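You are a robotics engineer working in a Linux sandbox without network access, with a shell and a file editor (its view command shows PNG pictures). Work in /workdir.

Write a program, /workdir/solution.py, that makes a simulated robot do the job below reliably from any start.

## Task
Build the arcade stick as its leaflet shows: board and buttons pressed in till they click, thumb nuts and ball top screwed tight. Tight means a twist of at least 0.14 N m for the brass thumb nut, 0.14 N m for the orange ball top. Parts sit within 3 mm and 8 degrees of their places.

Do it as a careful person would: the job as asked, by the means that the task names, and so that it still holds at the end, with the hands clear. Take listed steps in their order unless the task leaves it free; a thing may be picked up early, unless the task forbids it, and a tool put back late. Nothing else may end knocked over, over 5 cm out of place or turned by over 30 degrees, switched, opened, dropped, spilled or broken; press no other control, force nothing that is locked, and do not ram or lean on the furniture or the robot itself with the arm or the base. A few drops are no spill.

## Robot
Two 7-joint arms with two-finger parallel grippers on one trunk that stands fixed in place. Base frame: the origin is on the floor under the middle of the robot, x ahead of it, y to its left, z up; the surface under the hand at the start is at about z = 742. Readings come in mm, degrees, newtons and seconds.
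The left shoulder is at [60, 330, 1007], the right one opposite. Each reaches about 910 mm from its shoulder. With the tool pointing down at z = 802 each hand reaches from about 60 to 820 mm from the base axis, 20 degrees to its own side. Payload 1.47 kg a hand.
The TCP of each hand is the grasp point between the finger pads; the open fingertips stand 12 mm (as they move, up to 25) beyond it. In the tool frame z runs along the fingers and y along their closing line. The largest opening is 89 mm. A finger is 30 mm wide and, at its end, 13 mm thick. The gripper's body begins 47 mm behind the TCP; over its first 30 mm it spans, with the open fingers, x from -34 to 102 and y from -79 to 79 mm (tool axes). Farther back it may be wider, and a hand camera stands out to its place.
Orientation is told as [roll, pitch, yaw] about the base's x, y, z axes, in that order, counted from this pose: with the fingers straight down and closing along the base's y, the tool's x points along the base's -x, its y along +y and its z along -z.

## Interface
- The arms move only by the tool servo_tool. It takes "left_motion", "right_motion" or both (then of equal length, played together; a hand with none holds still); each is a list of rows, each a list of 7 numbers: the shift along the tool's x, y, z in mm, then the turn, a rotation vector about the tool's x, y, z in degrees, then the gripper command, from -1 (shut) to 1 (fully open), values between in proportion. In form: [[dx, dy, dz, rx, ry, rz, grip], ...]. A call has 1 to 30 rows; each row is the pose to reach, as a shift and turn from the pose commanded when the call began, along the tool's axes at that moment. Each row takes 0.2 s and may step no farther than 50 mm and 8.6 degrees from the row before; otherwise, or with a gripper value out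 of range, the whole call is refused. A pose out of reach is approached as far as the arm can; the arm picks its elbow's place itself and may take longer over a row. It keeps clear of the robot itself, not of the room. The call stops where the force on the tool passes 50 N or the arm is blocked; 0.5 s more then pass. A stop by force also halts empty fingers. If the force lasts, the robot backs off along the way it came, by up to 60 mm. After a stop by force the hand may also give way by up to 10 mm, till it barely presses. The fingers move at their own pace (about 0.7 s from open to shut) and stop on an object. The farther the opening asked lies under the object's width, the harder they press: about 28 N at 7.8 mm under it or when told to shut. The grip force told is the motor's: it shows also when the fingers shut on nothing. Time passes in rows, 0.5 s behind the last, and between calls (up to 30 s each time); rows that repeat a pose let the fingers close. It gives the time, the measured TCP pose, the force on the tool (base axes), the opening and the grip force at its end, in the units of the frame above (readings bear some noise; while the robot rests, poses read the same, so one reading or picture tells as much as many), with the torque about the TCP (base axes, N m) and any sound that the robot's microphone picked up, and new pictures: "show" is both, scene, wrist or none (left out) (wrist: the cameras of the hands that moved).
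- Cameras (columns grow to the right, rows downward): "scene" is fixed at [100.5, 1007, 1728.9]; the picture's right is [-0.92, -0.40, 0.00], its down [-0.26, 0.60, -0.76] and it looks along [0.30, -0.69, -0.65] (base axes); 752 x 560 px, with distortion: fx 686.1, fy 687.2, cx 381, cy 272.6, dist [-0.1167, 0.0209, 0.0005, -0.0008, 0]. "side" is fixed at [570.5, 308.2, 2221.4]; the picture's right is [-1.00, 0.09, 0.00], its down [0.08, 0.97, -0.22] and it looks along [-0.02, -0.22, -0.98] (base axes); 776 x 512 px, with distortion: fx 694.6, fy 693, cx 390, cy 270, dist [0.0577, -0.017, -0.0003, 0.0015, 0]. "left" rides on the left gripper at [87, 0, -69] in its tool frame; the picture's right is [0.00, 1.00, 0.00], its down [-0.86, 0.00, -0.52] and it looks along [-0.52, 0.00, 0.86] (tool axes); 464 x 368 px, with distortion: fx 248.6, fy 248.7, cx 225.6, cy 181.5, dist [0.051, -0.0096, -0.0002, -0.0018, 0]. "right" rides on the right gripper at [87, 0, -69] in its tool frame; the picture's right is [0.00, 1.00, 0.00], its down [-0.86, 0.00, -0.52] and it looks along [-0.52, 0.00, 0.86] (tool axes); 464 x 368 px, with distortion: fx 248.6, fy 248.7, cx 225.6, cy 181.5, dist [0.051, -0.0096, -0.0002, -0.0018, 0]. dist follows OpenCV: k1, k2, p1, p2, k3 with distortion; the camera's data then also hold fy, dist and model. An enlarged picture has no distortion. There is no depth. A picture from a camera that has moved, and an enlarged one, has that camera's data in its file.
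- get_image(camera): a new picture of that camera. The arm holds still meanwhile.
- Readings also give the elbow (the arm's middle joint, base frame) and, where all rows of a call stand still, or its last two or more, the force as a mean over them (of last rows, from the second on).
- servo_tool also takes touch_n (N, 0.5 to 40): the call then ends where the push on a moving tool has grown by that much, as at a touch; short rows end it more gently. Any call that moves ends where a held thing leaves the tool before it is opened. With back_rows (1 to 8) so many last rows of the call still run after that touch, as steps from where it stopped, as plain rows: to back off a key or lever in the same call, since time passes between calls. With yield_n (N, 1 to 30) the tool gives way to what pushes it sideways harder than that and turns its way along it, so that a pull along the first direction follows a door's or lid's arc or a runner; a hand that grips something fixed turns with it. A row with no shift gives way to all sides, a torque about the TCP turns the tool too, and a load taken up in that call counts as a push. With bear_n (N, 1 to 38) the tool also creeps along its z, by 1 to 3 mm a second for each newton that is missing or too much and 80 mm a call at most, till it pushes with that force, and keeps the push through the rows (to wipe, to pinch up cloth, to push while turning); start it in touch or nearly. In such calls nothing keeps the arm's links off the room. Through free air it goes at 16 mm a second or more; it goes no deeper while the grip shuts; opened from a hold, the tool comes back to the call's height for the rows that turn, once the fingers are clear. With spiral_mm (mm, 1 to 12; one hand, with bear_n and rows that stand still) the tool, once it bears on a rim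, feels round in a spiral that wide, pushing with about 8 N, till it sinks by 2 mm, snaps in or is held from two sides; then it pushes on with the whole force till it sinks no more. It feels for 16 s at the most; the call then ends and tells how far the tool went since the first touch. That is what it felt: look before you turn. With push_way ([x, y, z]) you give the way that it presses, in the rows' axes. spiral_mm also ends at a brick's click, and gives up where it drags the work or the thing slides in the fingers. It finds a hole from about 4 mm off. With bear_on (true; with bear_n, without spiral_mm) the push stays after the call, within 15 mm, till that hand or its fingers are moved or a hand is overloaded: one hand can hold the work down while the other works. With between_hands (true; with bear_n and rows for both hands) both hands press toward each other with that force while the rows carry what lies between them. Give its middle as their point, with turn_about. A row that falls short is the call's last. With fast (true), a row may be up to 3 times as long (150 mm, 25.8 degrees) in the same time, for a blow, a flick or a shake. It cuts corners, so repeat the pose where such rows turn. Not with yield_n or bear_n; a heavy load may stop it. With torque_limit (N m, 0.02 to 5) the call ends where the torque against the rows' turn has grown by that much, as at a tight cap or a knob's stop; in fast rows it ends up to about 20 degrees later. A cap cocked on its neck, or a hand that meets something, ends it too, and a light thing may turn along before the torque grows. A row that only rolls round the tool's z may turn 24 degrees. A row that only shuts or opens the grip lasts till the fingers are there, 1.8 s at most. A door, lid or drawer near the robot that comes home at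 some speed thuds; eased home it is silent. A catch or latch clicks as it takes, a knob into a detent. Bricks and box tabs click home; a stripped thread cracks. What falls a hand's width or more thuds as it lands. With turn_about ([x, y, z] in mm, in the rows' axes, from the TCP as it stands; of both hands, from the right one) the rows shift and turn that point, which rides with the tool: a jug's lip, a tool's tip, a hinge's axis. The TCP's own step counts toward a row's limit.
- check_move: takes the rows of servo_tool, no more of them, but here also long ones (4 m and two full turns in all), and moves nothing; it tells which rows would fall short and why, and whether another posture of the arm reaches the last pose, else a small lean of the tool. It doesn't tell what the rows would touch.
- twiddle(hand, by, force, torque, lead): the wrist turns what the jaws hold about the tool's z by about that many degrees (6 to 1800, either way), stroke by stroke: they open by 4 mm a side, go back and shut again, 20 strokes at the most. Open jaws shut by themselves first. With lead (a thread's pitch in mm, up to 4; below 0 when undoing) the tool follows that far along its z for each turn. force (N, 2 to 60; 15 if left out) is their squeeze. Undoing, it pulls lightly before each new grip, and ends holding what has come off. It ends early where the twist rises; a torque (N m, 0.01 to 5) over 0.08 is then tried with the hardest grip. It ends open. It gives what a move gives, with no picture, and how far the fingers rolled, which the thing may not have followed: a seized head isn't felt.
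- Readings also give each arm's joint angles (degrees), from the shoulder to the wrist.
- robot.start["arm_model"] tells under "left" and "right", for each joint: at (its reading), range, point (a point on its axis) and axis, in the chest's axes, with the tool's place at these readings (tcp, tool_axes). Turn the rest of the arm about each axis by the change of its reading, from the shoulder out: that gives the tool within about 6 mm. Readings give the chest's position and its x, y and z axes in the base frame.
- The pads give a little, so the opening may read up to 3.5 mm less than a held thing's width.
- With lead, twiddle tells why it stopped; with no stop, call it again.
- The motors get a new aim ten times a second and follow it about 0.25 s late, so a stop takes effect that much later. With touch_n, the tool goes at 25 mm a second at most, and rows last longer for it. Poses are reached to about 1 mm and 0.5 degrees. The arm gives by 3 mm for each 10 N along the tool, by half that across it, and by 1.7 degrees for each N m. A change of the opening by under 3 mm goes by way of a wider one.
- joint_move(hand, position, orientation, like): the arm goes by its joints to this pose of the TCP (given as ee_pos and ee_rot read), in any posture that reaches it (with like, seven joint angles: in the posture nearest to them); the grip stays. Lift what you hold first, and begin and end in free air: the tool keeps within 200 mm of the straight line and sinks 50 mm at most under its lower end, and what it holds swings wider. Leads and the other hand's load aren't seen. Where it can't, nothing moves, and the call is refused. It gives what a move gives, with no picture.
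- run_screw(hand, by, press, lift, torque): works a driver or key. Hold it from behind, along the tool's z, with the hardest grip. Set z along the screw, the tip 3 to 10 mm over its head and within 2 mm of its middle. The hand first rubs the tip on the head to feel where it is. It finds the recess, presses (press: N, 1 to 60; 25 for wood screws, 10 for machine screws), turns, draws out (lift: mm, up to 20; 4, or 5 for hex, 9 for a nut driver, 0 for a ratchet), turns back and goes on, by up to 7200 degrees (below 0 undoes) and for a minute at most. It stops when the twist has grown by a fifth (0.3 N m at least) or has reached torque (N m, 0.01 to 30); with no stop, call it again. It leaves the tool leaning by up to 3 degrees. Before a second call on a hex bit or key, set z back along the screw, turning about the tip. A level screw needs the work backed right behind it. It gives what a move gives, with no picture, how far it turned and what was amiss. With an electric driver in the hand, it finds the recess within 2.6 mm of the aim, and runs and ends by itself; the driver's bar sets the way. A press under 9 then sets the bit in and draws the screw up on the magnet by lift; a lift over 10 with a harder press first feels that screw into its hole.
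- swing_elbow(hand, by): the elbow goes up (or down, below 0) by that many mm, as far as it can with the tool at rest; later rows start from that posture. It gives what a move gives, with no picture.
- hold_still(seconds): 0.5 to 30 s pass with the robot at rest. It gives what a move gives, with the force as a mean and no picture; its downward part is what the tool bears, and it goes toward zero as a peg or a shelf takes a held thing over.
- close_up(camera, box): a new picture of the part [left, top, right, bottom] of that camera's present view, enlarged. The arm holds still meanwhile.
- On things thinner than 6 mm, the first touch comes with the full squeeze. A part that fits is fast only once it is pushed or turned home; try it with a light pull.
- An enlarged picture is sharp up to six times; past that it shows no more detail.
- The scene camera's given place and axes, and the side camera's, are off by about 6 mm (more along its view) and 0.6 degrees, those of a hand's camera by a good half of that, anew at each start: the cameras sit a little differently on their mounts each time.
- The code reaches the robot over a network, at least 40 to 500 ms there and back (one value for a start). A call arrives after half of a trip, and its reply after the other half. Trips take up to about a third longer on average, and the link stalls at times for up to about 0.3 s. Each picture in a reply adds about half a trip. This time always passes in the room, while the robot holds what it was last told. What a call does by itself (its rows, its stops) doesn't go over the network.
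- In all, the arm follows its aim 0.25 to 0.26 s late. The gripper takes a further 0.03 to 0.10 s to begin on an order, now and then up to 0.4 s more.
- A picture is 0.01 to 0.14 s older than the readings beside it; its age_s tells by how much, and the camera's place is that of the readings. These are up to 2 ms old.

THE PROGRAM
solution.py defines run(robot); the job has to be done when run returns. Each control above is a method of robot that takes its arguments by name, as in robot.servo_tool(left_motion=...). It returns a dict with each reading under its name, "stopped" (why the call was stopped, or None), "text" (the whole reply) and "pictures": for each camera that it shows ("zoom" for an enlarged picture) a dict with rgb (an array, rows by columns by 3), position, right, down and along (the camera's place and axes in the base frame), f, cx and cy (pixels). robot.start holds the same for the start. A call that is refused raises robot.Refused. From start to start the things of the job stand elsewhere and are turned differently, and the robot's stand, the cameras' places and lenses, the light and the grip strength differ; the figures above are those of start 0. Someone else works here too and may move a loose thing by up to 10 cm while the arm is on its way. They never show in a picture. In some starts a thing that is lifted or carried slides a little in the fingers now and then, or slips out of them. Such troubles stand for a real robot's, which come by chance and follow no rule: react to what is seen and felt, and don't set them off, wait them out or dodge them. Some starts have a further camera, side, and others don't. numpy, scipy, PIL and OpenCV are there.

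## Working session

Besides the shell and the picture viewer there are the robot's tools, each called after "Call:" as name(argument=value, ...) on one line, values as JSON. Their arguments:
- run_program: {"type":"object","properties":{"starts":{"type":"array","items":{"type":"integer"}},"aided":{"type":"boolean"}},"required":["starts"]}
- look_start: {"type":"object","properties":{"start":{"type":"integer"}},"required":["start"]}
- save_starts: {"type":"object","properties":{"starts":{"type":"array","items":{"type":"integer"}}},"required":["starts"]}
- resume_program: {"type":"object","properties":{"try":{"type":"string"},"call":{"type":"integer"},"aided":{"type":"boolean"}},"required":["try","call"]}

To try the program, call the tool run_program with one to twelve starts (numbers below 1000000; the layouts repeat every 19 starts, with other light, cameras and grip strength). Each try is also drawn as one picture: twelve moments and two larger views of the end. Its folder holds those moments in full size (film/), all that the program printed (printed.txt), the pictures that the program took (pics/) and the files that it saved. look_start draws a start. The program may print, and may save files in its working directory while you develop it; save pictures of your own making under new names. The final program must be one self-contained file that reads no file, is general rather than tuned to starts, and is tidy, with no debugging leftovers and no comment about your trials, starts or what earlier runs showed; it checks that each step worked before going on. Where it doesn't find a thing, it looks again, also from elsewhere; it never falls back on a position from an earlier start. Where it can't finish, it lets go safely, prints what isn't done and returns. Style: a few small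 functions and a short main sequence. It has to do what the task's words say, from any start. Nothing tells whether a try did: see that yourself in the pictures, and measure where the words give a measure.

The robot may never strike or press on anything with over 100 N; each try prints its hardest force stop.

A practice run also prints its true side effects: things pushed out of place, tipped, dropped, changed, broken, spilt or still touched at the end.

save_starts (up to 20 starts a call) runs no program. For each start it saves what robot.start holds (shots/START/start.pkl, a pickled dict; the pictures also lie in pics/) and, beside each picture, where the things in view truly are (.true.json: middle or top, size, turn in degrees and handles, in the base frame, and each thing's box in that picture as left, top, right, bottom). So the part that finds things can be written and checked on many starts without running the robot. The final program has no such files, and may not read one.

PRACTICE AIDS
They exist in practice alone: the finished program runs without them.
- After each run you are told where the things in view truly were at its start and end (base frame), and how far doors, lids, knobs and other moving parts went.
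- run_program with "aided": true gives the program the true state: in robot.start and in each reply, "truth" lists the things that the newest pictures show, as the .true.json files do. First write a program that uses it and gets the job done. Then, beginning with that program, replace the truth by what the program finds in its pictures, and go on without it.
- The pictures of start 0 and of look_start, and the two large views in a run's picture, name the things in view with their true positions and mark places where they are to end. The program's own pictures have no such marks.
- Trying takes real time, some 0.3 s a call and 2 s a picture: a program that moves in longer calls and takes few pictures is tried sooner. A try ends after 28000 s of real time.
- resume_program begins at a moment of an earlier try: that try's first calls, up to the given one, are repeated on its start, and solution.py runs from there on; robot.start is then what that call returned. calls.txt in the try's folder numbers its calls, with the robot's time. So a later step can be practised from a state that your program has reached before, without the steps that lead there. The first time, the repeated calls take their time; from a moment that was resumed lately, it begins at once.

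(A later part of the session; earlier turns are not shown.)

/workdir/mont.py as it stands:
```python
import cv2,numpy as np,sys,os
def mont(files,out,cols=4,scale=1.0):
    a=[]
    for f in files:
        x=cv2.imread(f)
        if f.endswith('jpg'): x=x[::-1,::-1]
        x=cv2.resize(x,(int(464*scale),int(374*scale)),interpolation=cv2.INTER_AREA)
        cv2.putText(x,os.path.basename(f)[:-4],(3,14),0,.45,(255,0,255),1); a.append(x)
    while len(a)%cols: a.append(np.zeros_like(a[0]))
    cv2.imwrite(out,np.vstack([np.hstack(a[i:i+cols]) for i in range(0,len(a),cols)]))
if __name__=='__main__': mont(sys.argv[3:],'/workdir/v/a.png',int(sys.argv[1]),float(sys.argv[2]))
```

```bash
cd /workdir && cat runs/013_start17/log.txt | cut -c1-230 && python3 mont.py 4 1 runs/013_start17/*.jpg
```

```text
[  52.6  -48.2  -65.6  171.   -64.1   54.1 -133.8]
shut t 203.9 [ 298.6 -335.3  792.8] [-4.1 -1.7 -0.9] F [-3.1 -0.2  1.7] T [-0.07 -0.08 -0.06] open 0.1 16.9 stops so far: 2, the hardest at 68 N
turn 0 t 205.4 [ 299.  -335.3  792.8] [-4.3 -2.  -2.2] F [-0.7 -0.5  3.2] T [-0.03 -0.02 -0.02] open 0.1 16.8 stops so far: 2, the hardest at 68 N
turn 1 t 206.9 [ 298.7 -335.2  792.6] [-4.2 -1.9 -3.8] F [0.6 0.3 2.5] T [-0.07  0.02 -0.03] open 0.1 17.1 stops so far: 2, the hardest at 68 N
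turn 2 t 208.4 [ 298.4 -335.4  792.7] [-3.9 -2.3 -5.4] F [-0.4  0.2 -0.2] T [-0.04  0.   -0.04] open 0.1 17.9 stops so far: 2, the hardest at 68 N
turn 3 t 209.9 [ 298.4 -335.4  792.8] [-3.9 -2.3 -6.9] F [-0.1 -0.3 -0.2] T [-0.01  0.04  0.01] open 0.1 17.6 stops so far: 2, the hardest at 68 N
turn 4 t 211.4 [ 298.4 -335.4  792.8] [-3.9 -2.3 -8.4] F [ 0.  -0.3  1. ] T [ 0.   -0.04 -0.02] open 0.1 17.7 stops so far: 2, the hardest at 68 N
turn 5 t 212.9 [ 298.4 -335.4  792.8] [-3.9 -2.3 -9.9] F [ 0.5  0.2 -0.4] T [ 0.02 -0.02  0.01] open 0.1 17.2 stops so far: 2, the hardest at 68 N
turn 6 t 214.3 [ 298.3 -335.4  792.3] [ -3.9  -2.4 -11.4] F [ 0.2 -0.1 -0.2] T [ 0.01 -0.01 -0.02] open 0.1 17.6 stops so far: 2, the hardest at 68 N
turn 7 t 215.8 [ 298.4 -335.6  792.4] [ -3.7  -2.6 -12.7] F [0.6 0.2 0.7] T [ 0.01 -0.04  0.02] open 0.1 16.6 stops so far: 2, the hardest at 68 N
[  48.1  -61.9  -45.3  165.7  -45.8   73.4 -128.3]
[  50.4  -65.5  -50.6  164.1  -46.4   75.8 -141.9]
[ 369.45 -221.91  792.18] yaw -88.4 tilt 0.1 0.012594458438287154
button [ 526.63 -242.45  742.  ] yaw -143.1 tilt 0.0 0.74
at grasp t 241.1 [ 527.5 -243.2  784.8] [ 0.  -0.2  0. ] F [ 0.2 -0.6  0.1] T [ 0.   -0.02  0.  ] open 46.9 0.1 stops so far: 2, the hardest at 68 N
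shut t 242.2 [ 527.5 -243.2  785. ] [ 0.  -0.2  0. ] F [0.7 0.7 0.6] T [0.   0.02 0.  ] open 33.2 21.0 stops so far: 2, the hardest at 68 N
lifted t 243.5 [ 527.9 -242.5  810. ] [ 0.  -0.1 -0.1] F [ 0. -1.  1.] T [ 0.   -0.02  0.  ] open 33.2 21.0 stops so far: 2, the hardest at 68 N
button held [ 1.02  0.75 43.  ] [-0.12 -0.48 43.13] [ 0.48 -1.17 -0.  ] 0.49
above t 249.1 [ 373.8 -211.4  843.8] [0.2 0.3 0. ] F [ 1.  -0.3  0. ] T [0.04 0.   0.  ] open 33.2 21.6 stops so far: 2, the hardest at 68 N
goal [ 374.05 -211.3   838.32] yaw 180.0 tilt 180.0
touch t 251.7 [ 373.9 -211.7  821. ] [ 0.  -0.3  0. ] F [ 0.   0.2 -0.2] T [ 0.01  0.03 -0.02] open 33.2 21.1 stops so far: 2, the hardest at 68 N
button at [ -9.59   5.05 -14.32] yaw -54.7 tilt 1.3
rests at [-10.6    4.4  -11.64] yaw 0.0 tilt 0.1 0.06741573033707865
press 0 tip 20.3 t 258.1 [ 373.5 -211.5  836.9] [-0.3  0.1  0. ] F [-0.4 -1.3 -0.9] T [0.02 0.05 0.01] open 0.0 17.2 stops so far: 2, the hardest at 68 N
press 1 tip 17.3 t 259.4 [ 373.8 -211.2  833.9] [-0.3  0.1  0. ] F [ 0.4  0.1 -0.3] T [ 0.01 -0.01  0.  ] open 0.0 16.7 stops so far: 2, the hardest at 68 N
press 2 tip 15.5 t 260.7 [ 373.5 -211.1  832.1] [-0.3  0.1  0. ] F [ 0.  -0.8  0.3] T [0.   0.02 0.04] open 0.0 16.8 stops so far: 2, the hardest at 68 N
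press 3 tip 12.8 t 262.0 [ 373.6 -211.2  829.4] [-0.3  0.1  0. ] F [-0.1 -0.5  0. ] T [ 0.   -0.03 -0.04] open 0.0 17.4 stops so far: 2, the hardest at 68 N
press 4 tip 10.0 t 263.3 [ 373.5 -211.2  826.6] [-0.2  0.1  0. ] F [ 0.4  0.  -0.2] T [-0.01  0.01  0.02] open 0.0 17.8 stops so far: 2, the hardest at 68 N
press 5 tip 7.5 t 264.6 [ 373.5 -211.2  824.1] [-0.3  0.1  0. ] F [ 0.6 -0.5  0.8] T [ 0.   -0.02  0.03] open 0.0 17.7 stops so far: 2, the hardest at 68 N
press 6 tip 5.3 t 265.9 [ 372.6 -211.7  821.9] [-0.2  0.1  0. ] F [-0.6 -0.3 -0.3] T [ 0.    0.   -0.01] open 0.0 17.2 stops so far: 2, the hardest at 68 N
press 7 tip 2.6 t 267.2 [ 373.4 -212.2  819.2] [-0.3  0.1  0. ] F [ 0.   0.1 -0.2] T [-0.01  0.02 -0.02] open 0.0 17.5 stops so far: 2, the hardest at 68 N
rests at [-10.78   3.4  -26.71] yaw 0.0 tilt 0.1 0.11428571428571428
button [ 554.33 -301.62  742.  ] yaw 74.9 tilt 0.0 0.76
at grasp t 280.2 [ 554.4 -301.3  785. ] [0.4 0.3 0.1] F [ 0.1 -0.5 -0.6] T [ 0.    0.   -0.02] open 46.8 0.0 stops so far: 2, the hardest at 68 N
shut t 281.5 [ 554.4 -301.2  785.2] [0.4 0.2 0.1] F [-0.2  0.7 -0.4] T [-0.04 -0.03 -0.02] open 33.3 20.7 stops so far: 2, the hardest at 68 N
lifted t 282.8 [ 553.9 -301.7  810.9] [0.4 0.2 0.1] F [-0.3  0.2 -0.3] T [ 0.01  0.   -0.03] open 33.3 20.6 stops so far: 2, the hardest at 68 N
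button held [-0.08 -0.72 43.2 ] [-1.03 -0.28 43.25] [-0.46 -0.94 -0.01] 0.52
above t 293.3 [ 335.2 -213.2  841. ] [ 0.  -0.1 -0.1] F [ 0.2 -0.6  0.4] T [ 0.   -0.02  0.  ] open 33.3 20.4 stops so far: 2, the hardest at 68 N
goal [ 335.15 -212.54  838.41] yaw 180.0 tilt 180.0
touch t 295.7 [ 334.9 -212.1  822.2] [-0.2  0.3  0.4] F [-1.  -0.5 -0.1] T [ 0.    0.02 -0.03] open 33.3 20.6 stops so far: 2, the hardest at 68 N
button at [-10.29 -33.48 -13.21] yaw 163.7 tilt 0.8
rests at [-11.23 -25.32 -17.99] yaw -0.0 tilt 1.0 0.21787709497206703
press 0 tip 14.5 t 302.1 [ 343.7 -211.7  831.1] [ 0.4  0.1 -0.1] F [ 0.1 -0.4 -0.3] T [-0.02 -0.03  0.05] open 0.3 16.8 stops so far: 2, the hardest at 68 N
press 1 tip 11.5 t 303.4 [ 344.2 -211.6  828.1] [ 0.4  0.1 -0.1] F [-0.4  0.  -0.6] T [-0.01 -0.02 -0.02] open 0.3 17.4 stops so far: 2, the hardest at 68 N
press 2 tip 9.6 t 304.6 [ 343.9 -211.6  826.2] [ 0.4  0.1 -0.1] F [-0.1 -0.1  0.5] T [-0.01 -0.01  0.  ] open 0.3 17.5 stops so far: 2, the hardest at 68 N
press 3 tip 7.8 t 305.9 [ 343.9 -211.6  824.4] [ 0.4  0.1 -0.1] F [ 0.2 -0.7 -0.6] T [ 0.01 -0.01  0.02] open 0.3 17.0 stops so far: 2, the hardest at 68 N
press 4 tip 4.5 t 307.2 [ 344.  -211.6  821.1] [ 0.4  0.1 -0.1] F [ 0.6 -0.8  0.2] T [0.03 0.01 0.  ] open 0.3 17.3 stops so far: 2, the hardest at 68 N
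press 5 tip 2.5 t 308.5 [ 343.8 -211.8  819.1] [ 0.4  0.1 -0.1] F [ 0.1 -0.7 -0.6] T [ 0.   -0.02 -0.01] open 0.3 16.8 stops so far: 2, the hardest at 68 N
press 6 tip 0.2 t 309.8 [ 344.3 -211.5  816.8] [ 0.4  0.1 -0.1] F [-0.4  0.2  0.2] T [-0.01  0.01  0.01] open 0.3 17.4 stops so far: 2, the hardest at 68 N
press 7 tip -3.2 t 311.3 [ 344.  -211.4  813.4] [ 0.4  0.1 -0.1] F [ 0.8  0.3 -0.8] T [-0.03 -0.01  0.  ] open 0.3 16.5 stops so far: 2, the hardest at 68 N
rests at [-10.57 -26.3  -42.66] yaw 0.0 tilt 0.0 0.22727272727272727
```

View /workdir/v/a.png

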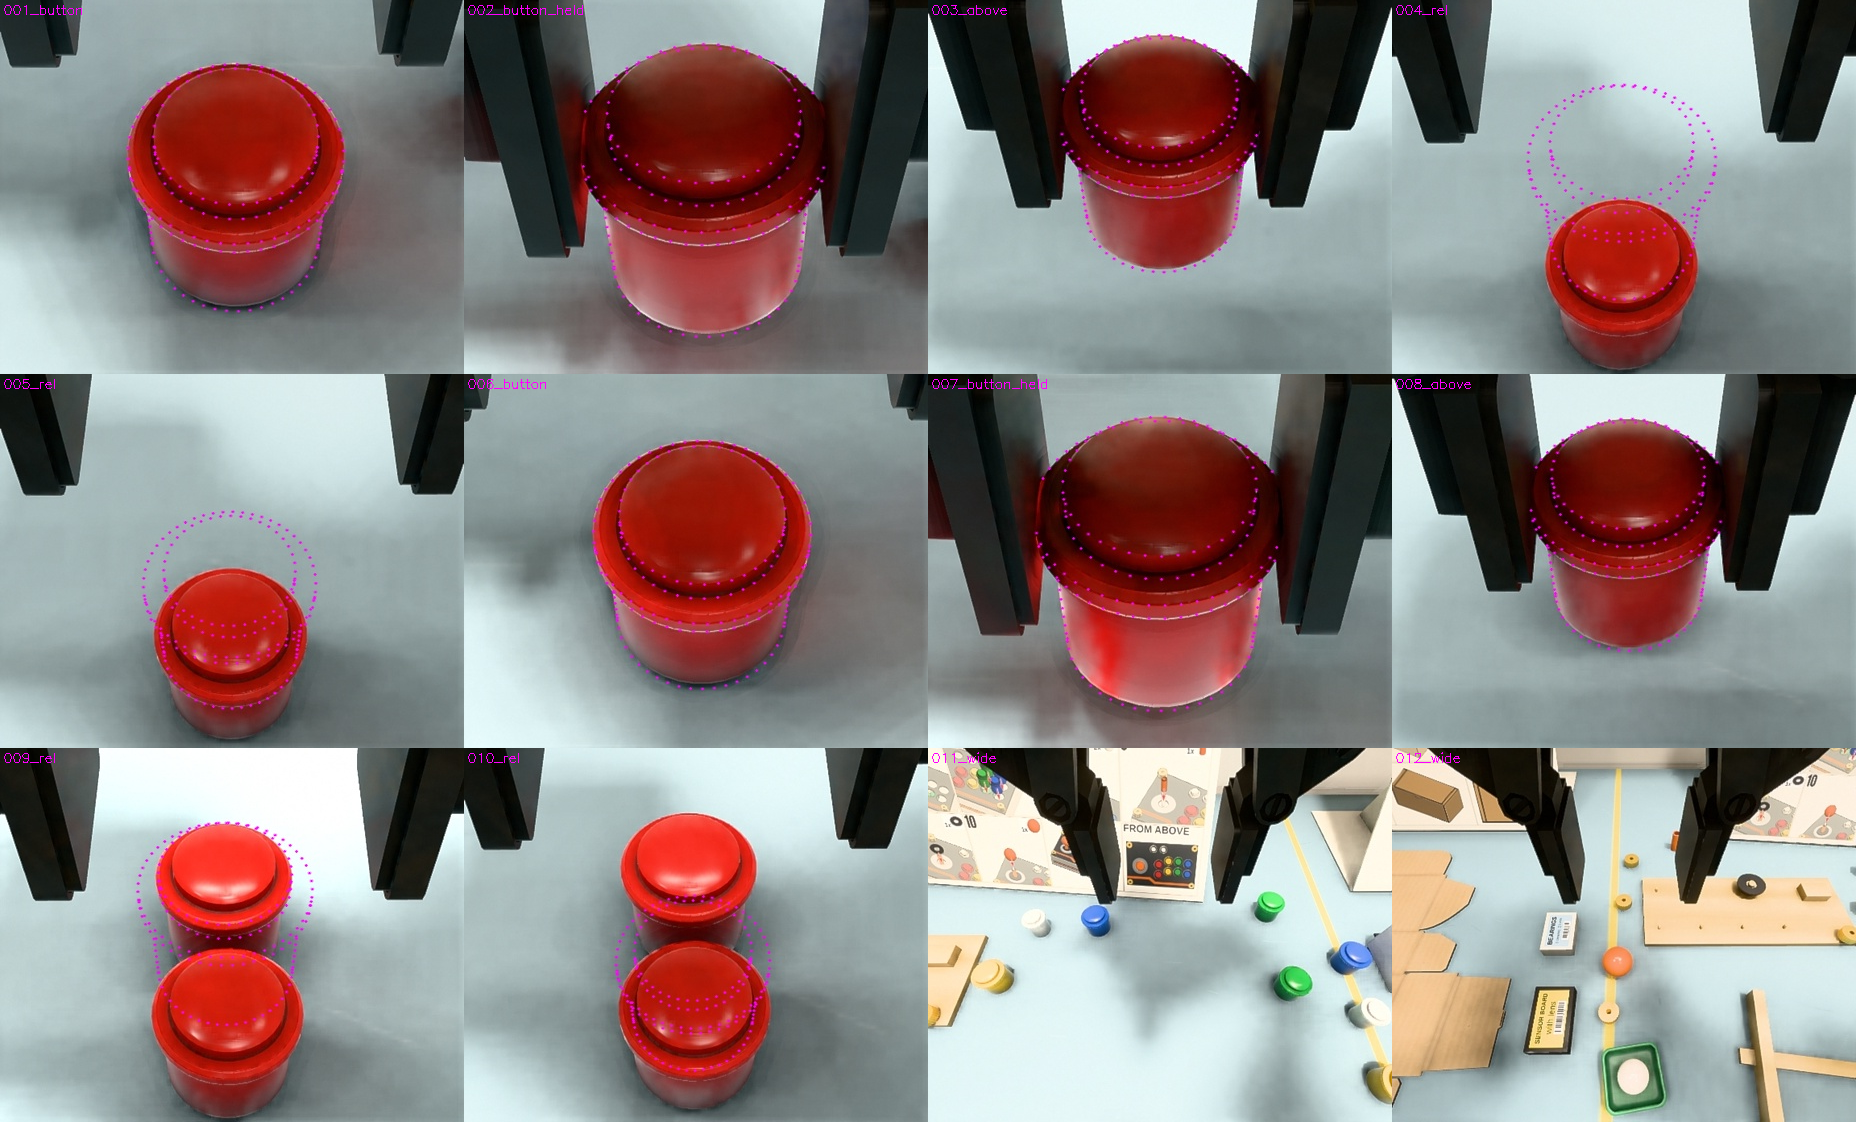

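View /workdir/runs/013_start17/film.png

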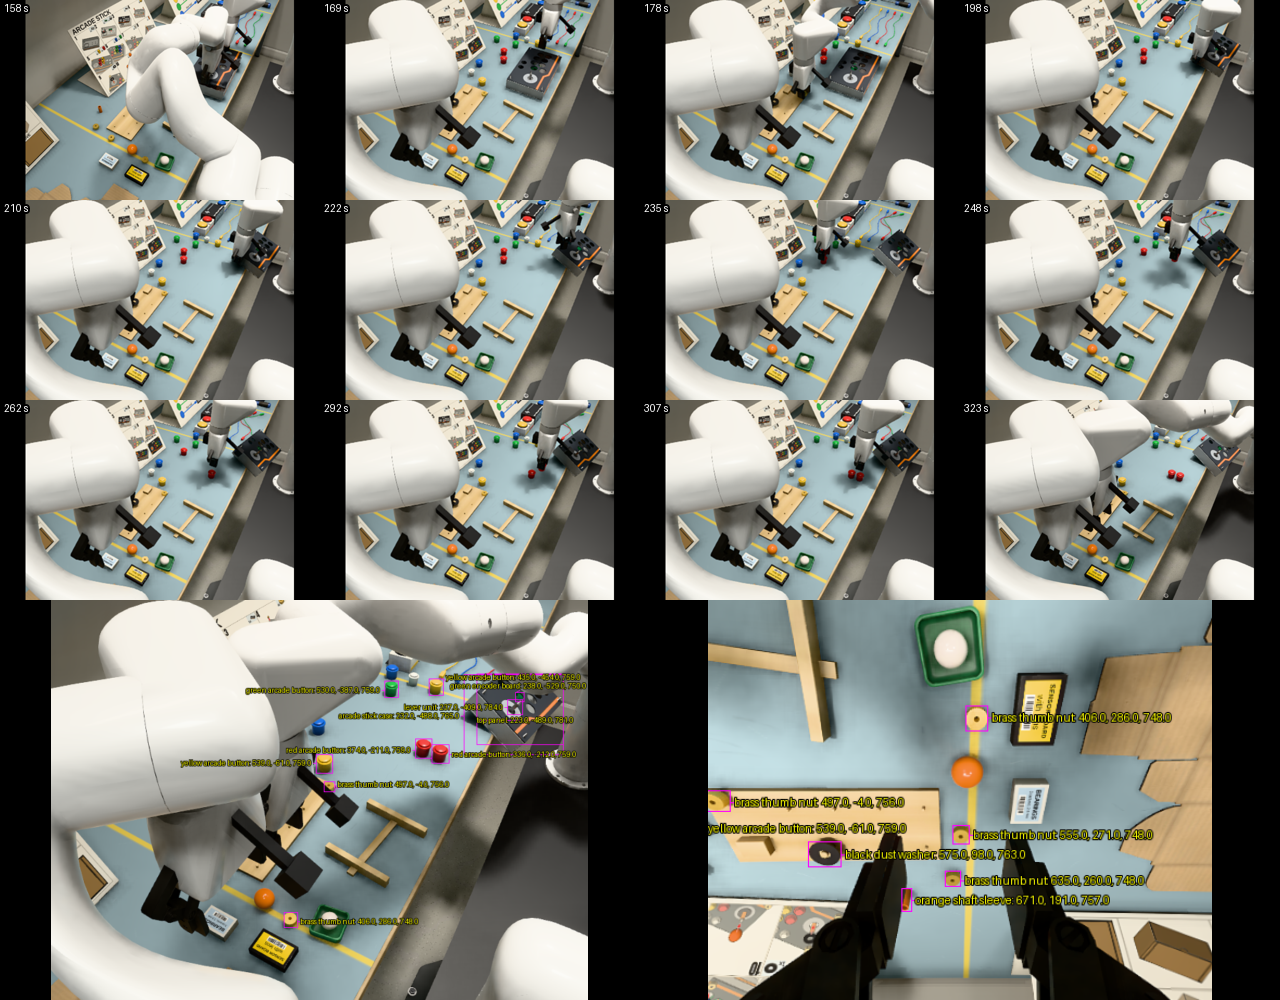

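```bash
cd /workdir && paste <(sed -n 90,162p runs/012_start17/calls.txt) <(sed -n 90,162p runs/013_start17/calls.txt) | awk 'NR%3==0'; cat runs/013_start17/printed.txt | head; ls runs/013_start17/film runs/013_start17/pics | head -30
```

```text
92 128.2 s close_up	92 128.2 s close_up
95 131.0 s close_up	95 131.0 s close_up
98 136.7 s servo_tool	98 136.7 s servo_tool
101 139.0 s servo_tool	101 139.0 s servo_tool
104 142.8 s servo_tool	104 142.8 s servo_tool
107 146.7 s servo_tool	107 146.7 s servo_tool
110 149.0 s close_up	110 149.0 s close_up
113 153.9 s close_up	113 153.9 s close_up
116 156.6 s close_up	116 156.6 s close_up
119 157.4 s close_up	119 157.4 s close_up
122 159.9 s servo_tool	122 159.9 s servo_tool
125 162.4 s servo_tool	125 162.4 s servo_tool
128 164.4 s close_up	128 164.4 s close_up
131 170.3 s servo_tool	131 170.2 s servo_tool
134 174.4 s close_up	134 174.3 s close_up
137 178.6 s servo_tool	137 178.4 s servo_tool
140 181.4 s close_up	140 181.2 s close_up
143 187.0 s servo_tool	143 185.9 s servo_tool
146 189.9 s servo_tool	146 188.8 s servo_tool
149 192.5 s servo_tool	149 191.4 s servo_tool
152 194.6 s close_up	152 193.1 s close_up
155 273.5 s twiddle	155 198.0 s twiddle
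158 321.1 s close_up	158 200.4 s close_up
	161 203.9 s servo_tool
runs/013_start17/film:
00_158s.png
01_169s.png
02_178s.png
03_198s.png
04_210s.png
05_222s.png
06_235s.png
07_248s.png
08_262s.png
09_292s.png
10_307s.png
11_323s.png

runs/013_start17/pics:
192_zoom.json
192_zoom.png
209_zoom.json
209_zoom.png
213_zoom.json
213_zoom.png
225_zoom.json
225_zoom.png
231_zoom.json
231_zoom.png
235_zoom.json
235_zoom.png
248_zoom.json
248_zoom.png
252_zoom.json
```

```bash
cd /workdir && ls -l --time-style=full-iso runs/012_start17/*.jpg runs/013_start17/*.jpg runs/011_start17/*.jpg runs/010_start17/*.jpg| awk '{print $7,$9}' | cut -c1-8,19-; cat shots/17/pics/000_side.true.json | head -c 1500
```

```text
09:32:25 runs/010_start17/001_case.jpg
09:32:32 runs/010_start17/002_lever.jpg
09:32:47 runs/010_start17/003_lever_held.jpg
09:33:24 runs/010_start17/004_board.jpg
09:33:38 runs/010_start17/005_board_held.jpg
09:33:57 runs/010_start17/006_board_held.jpg
09:34:21 runs/010_start17/007_board.jpg
09:34:27 runs/010_start17/008_lever.jpg
09:34:31 runs/010_start17/009_case.jpg
09:41:14 runs/011_start17/001_down.jpg
09:41:15 runs/011_start17/002_down.jpg
09:41:34 runs/011_start17/003_lifted.jpg
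09:41:34 runs/011_start17/004_lifted.jpg
09:41:44 runs/011_start17/005_over.jpg
09:41:44 runs/011_start17/006_over.jpg
09:41:49 runs/011_start17/007_near.jpg
09:41:49 runs/011_start17/008_near.jpg
09:41:50 runs/011_start17/009_stud.jpg
09:41:51 runs/011_start17/010_stud.jpg
09:41:52 runs/011_start17/011_stud.jpg
09:41:54 runs/011_start17/012_stud.jpg
09:44:25 runs/012_start17/001_down.jpg
09:44:25 runs/012_start17/002_down.jpg
09:44:33 runs/012_start17/003_placed.jpg
09:44:33 runs/012_start17/004_placed.jpg
09:44:45 runs/012_start17/005_nut.jpg
09:44:54 runs/012_start17/006_nut_held.jpg
09:45:14 runs/012_start17/007_above.jpg
09:45:18 runs/012_start17/008_touch.jpg
09:46:21 runs/012_start17/009_tw.jpg
09:47:35 runs/012_start17/010_tw.jpg
09:49:18 runs/012_start17/011_tw.jpg
09:51:07 runs/012_start17/012_tw.jpg
09:55:56 runs/013_start17/001_button.jpg
09:56:25 runs/013_start17/002_button_held.jpg
09:56:47 runs/013_start17/003_above.jpg
09:57:05 runs/013_start17/004_rel.jpg
09:57:50 runs/013_start17/005_rel.jpg
09:58:09 runs/013_start17/006_button.jpg
09:58:41 runs/013_start17/007_button_held.jpg
09:59:23 runs/013_start17/008_above.jpg
09:59:40 runs/013_start17/009_rel.jpg
10:00:24 runs/013_start17/010_rel.jpg
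10:00:39 runs/013_start17/011_wide.jpg
10:01:00 runs/013_start17/012_wide.jpg
{"time_s": 0.0, "things": [{"name": "arcade stick case", "centre": [364.0, -220.0, 775.0], "size": [260.0, 160.0, 66.0], "yaw": -89.0, "tilt": 0, "foot_top_z": [742.0, 808.0], "box": [284, 187, 437, 299]}, {"name": "lever unit", "centre": [514.0, -134.0, 783.0], "size": [56.0, 56.0, 82.0], "yaw": 139.0, "tilt": 0, "foot_top_z": [742.0, 824.0], "box": [353, 302, 392, 342]}, {"name": "top panel", "centre": [354.0, 68.0, 763.0], "size": [260.0, 160.0, 3.0], "yaw": -97.0, "tilt": 0, "foot_top_z": [762.0, 765.0], "box": [421, 222, 557, 355]}, {"name": "orange shaft sleeve", "centre": [671.0, 191.0, 757.0], "size": [13.0, 12.0, 29.0], "yaw": -68.0, "tilt": 0, "foot_top_z": [742.0, 771.0], "box": [495, 462, 505, 470]}, {"name": "black dust washer", "centre": [575.0, 98.0, 763.0], "size": [38.0, 38.0, 2.0], "yaw": 90.0, "tilt": 0, "foot_top_z": [762.0, 764.0], "box": [462, 388, 482, 409]}, {"name": "green encoder board", "centre": [567.0, 12.0, 766.0], "size": [62.0, 38.0, 9.0], "yaw": -90.0, "tilt": 0, "foot_top_z": [762.0, 771.0], "box": [414, 362, 450, 392]}, {"name": "brass thumb nut", "centre": [635.0, 260.0, 748.0], "size": [22.0, 22.0, 12.0], "yaw": -143.0, "tilt": 0, "foot_top_z": [742.0, 754.0], "box": [534, 456, 547, 468]}, {"name": "brass thumb nut", "centre": [497.0, -3.0, 756.0], "size": [22.0, 22.0, 12.0], "yaw": -23.0, "tilt": 0, "foot_top_z": [750.0, 762.0], "box": [432, 335, 443, 347]}, {"name": "brass thumb nut", "centre": [555.0, 271.0, 748.0], "size": [22.0, 22.0,
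```

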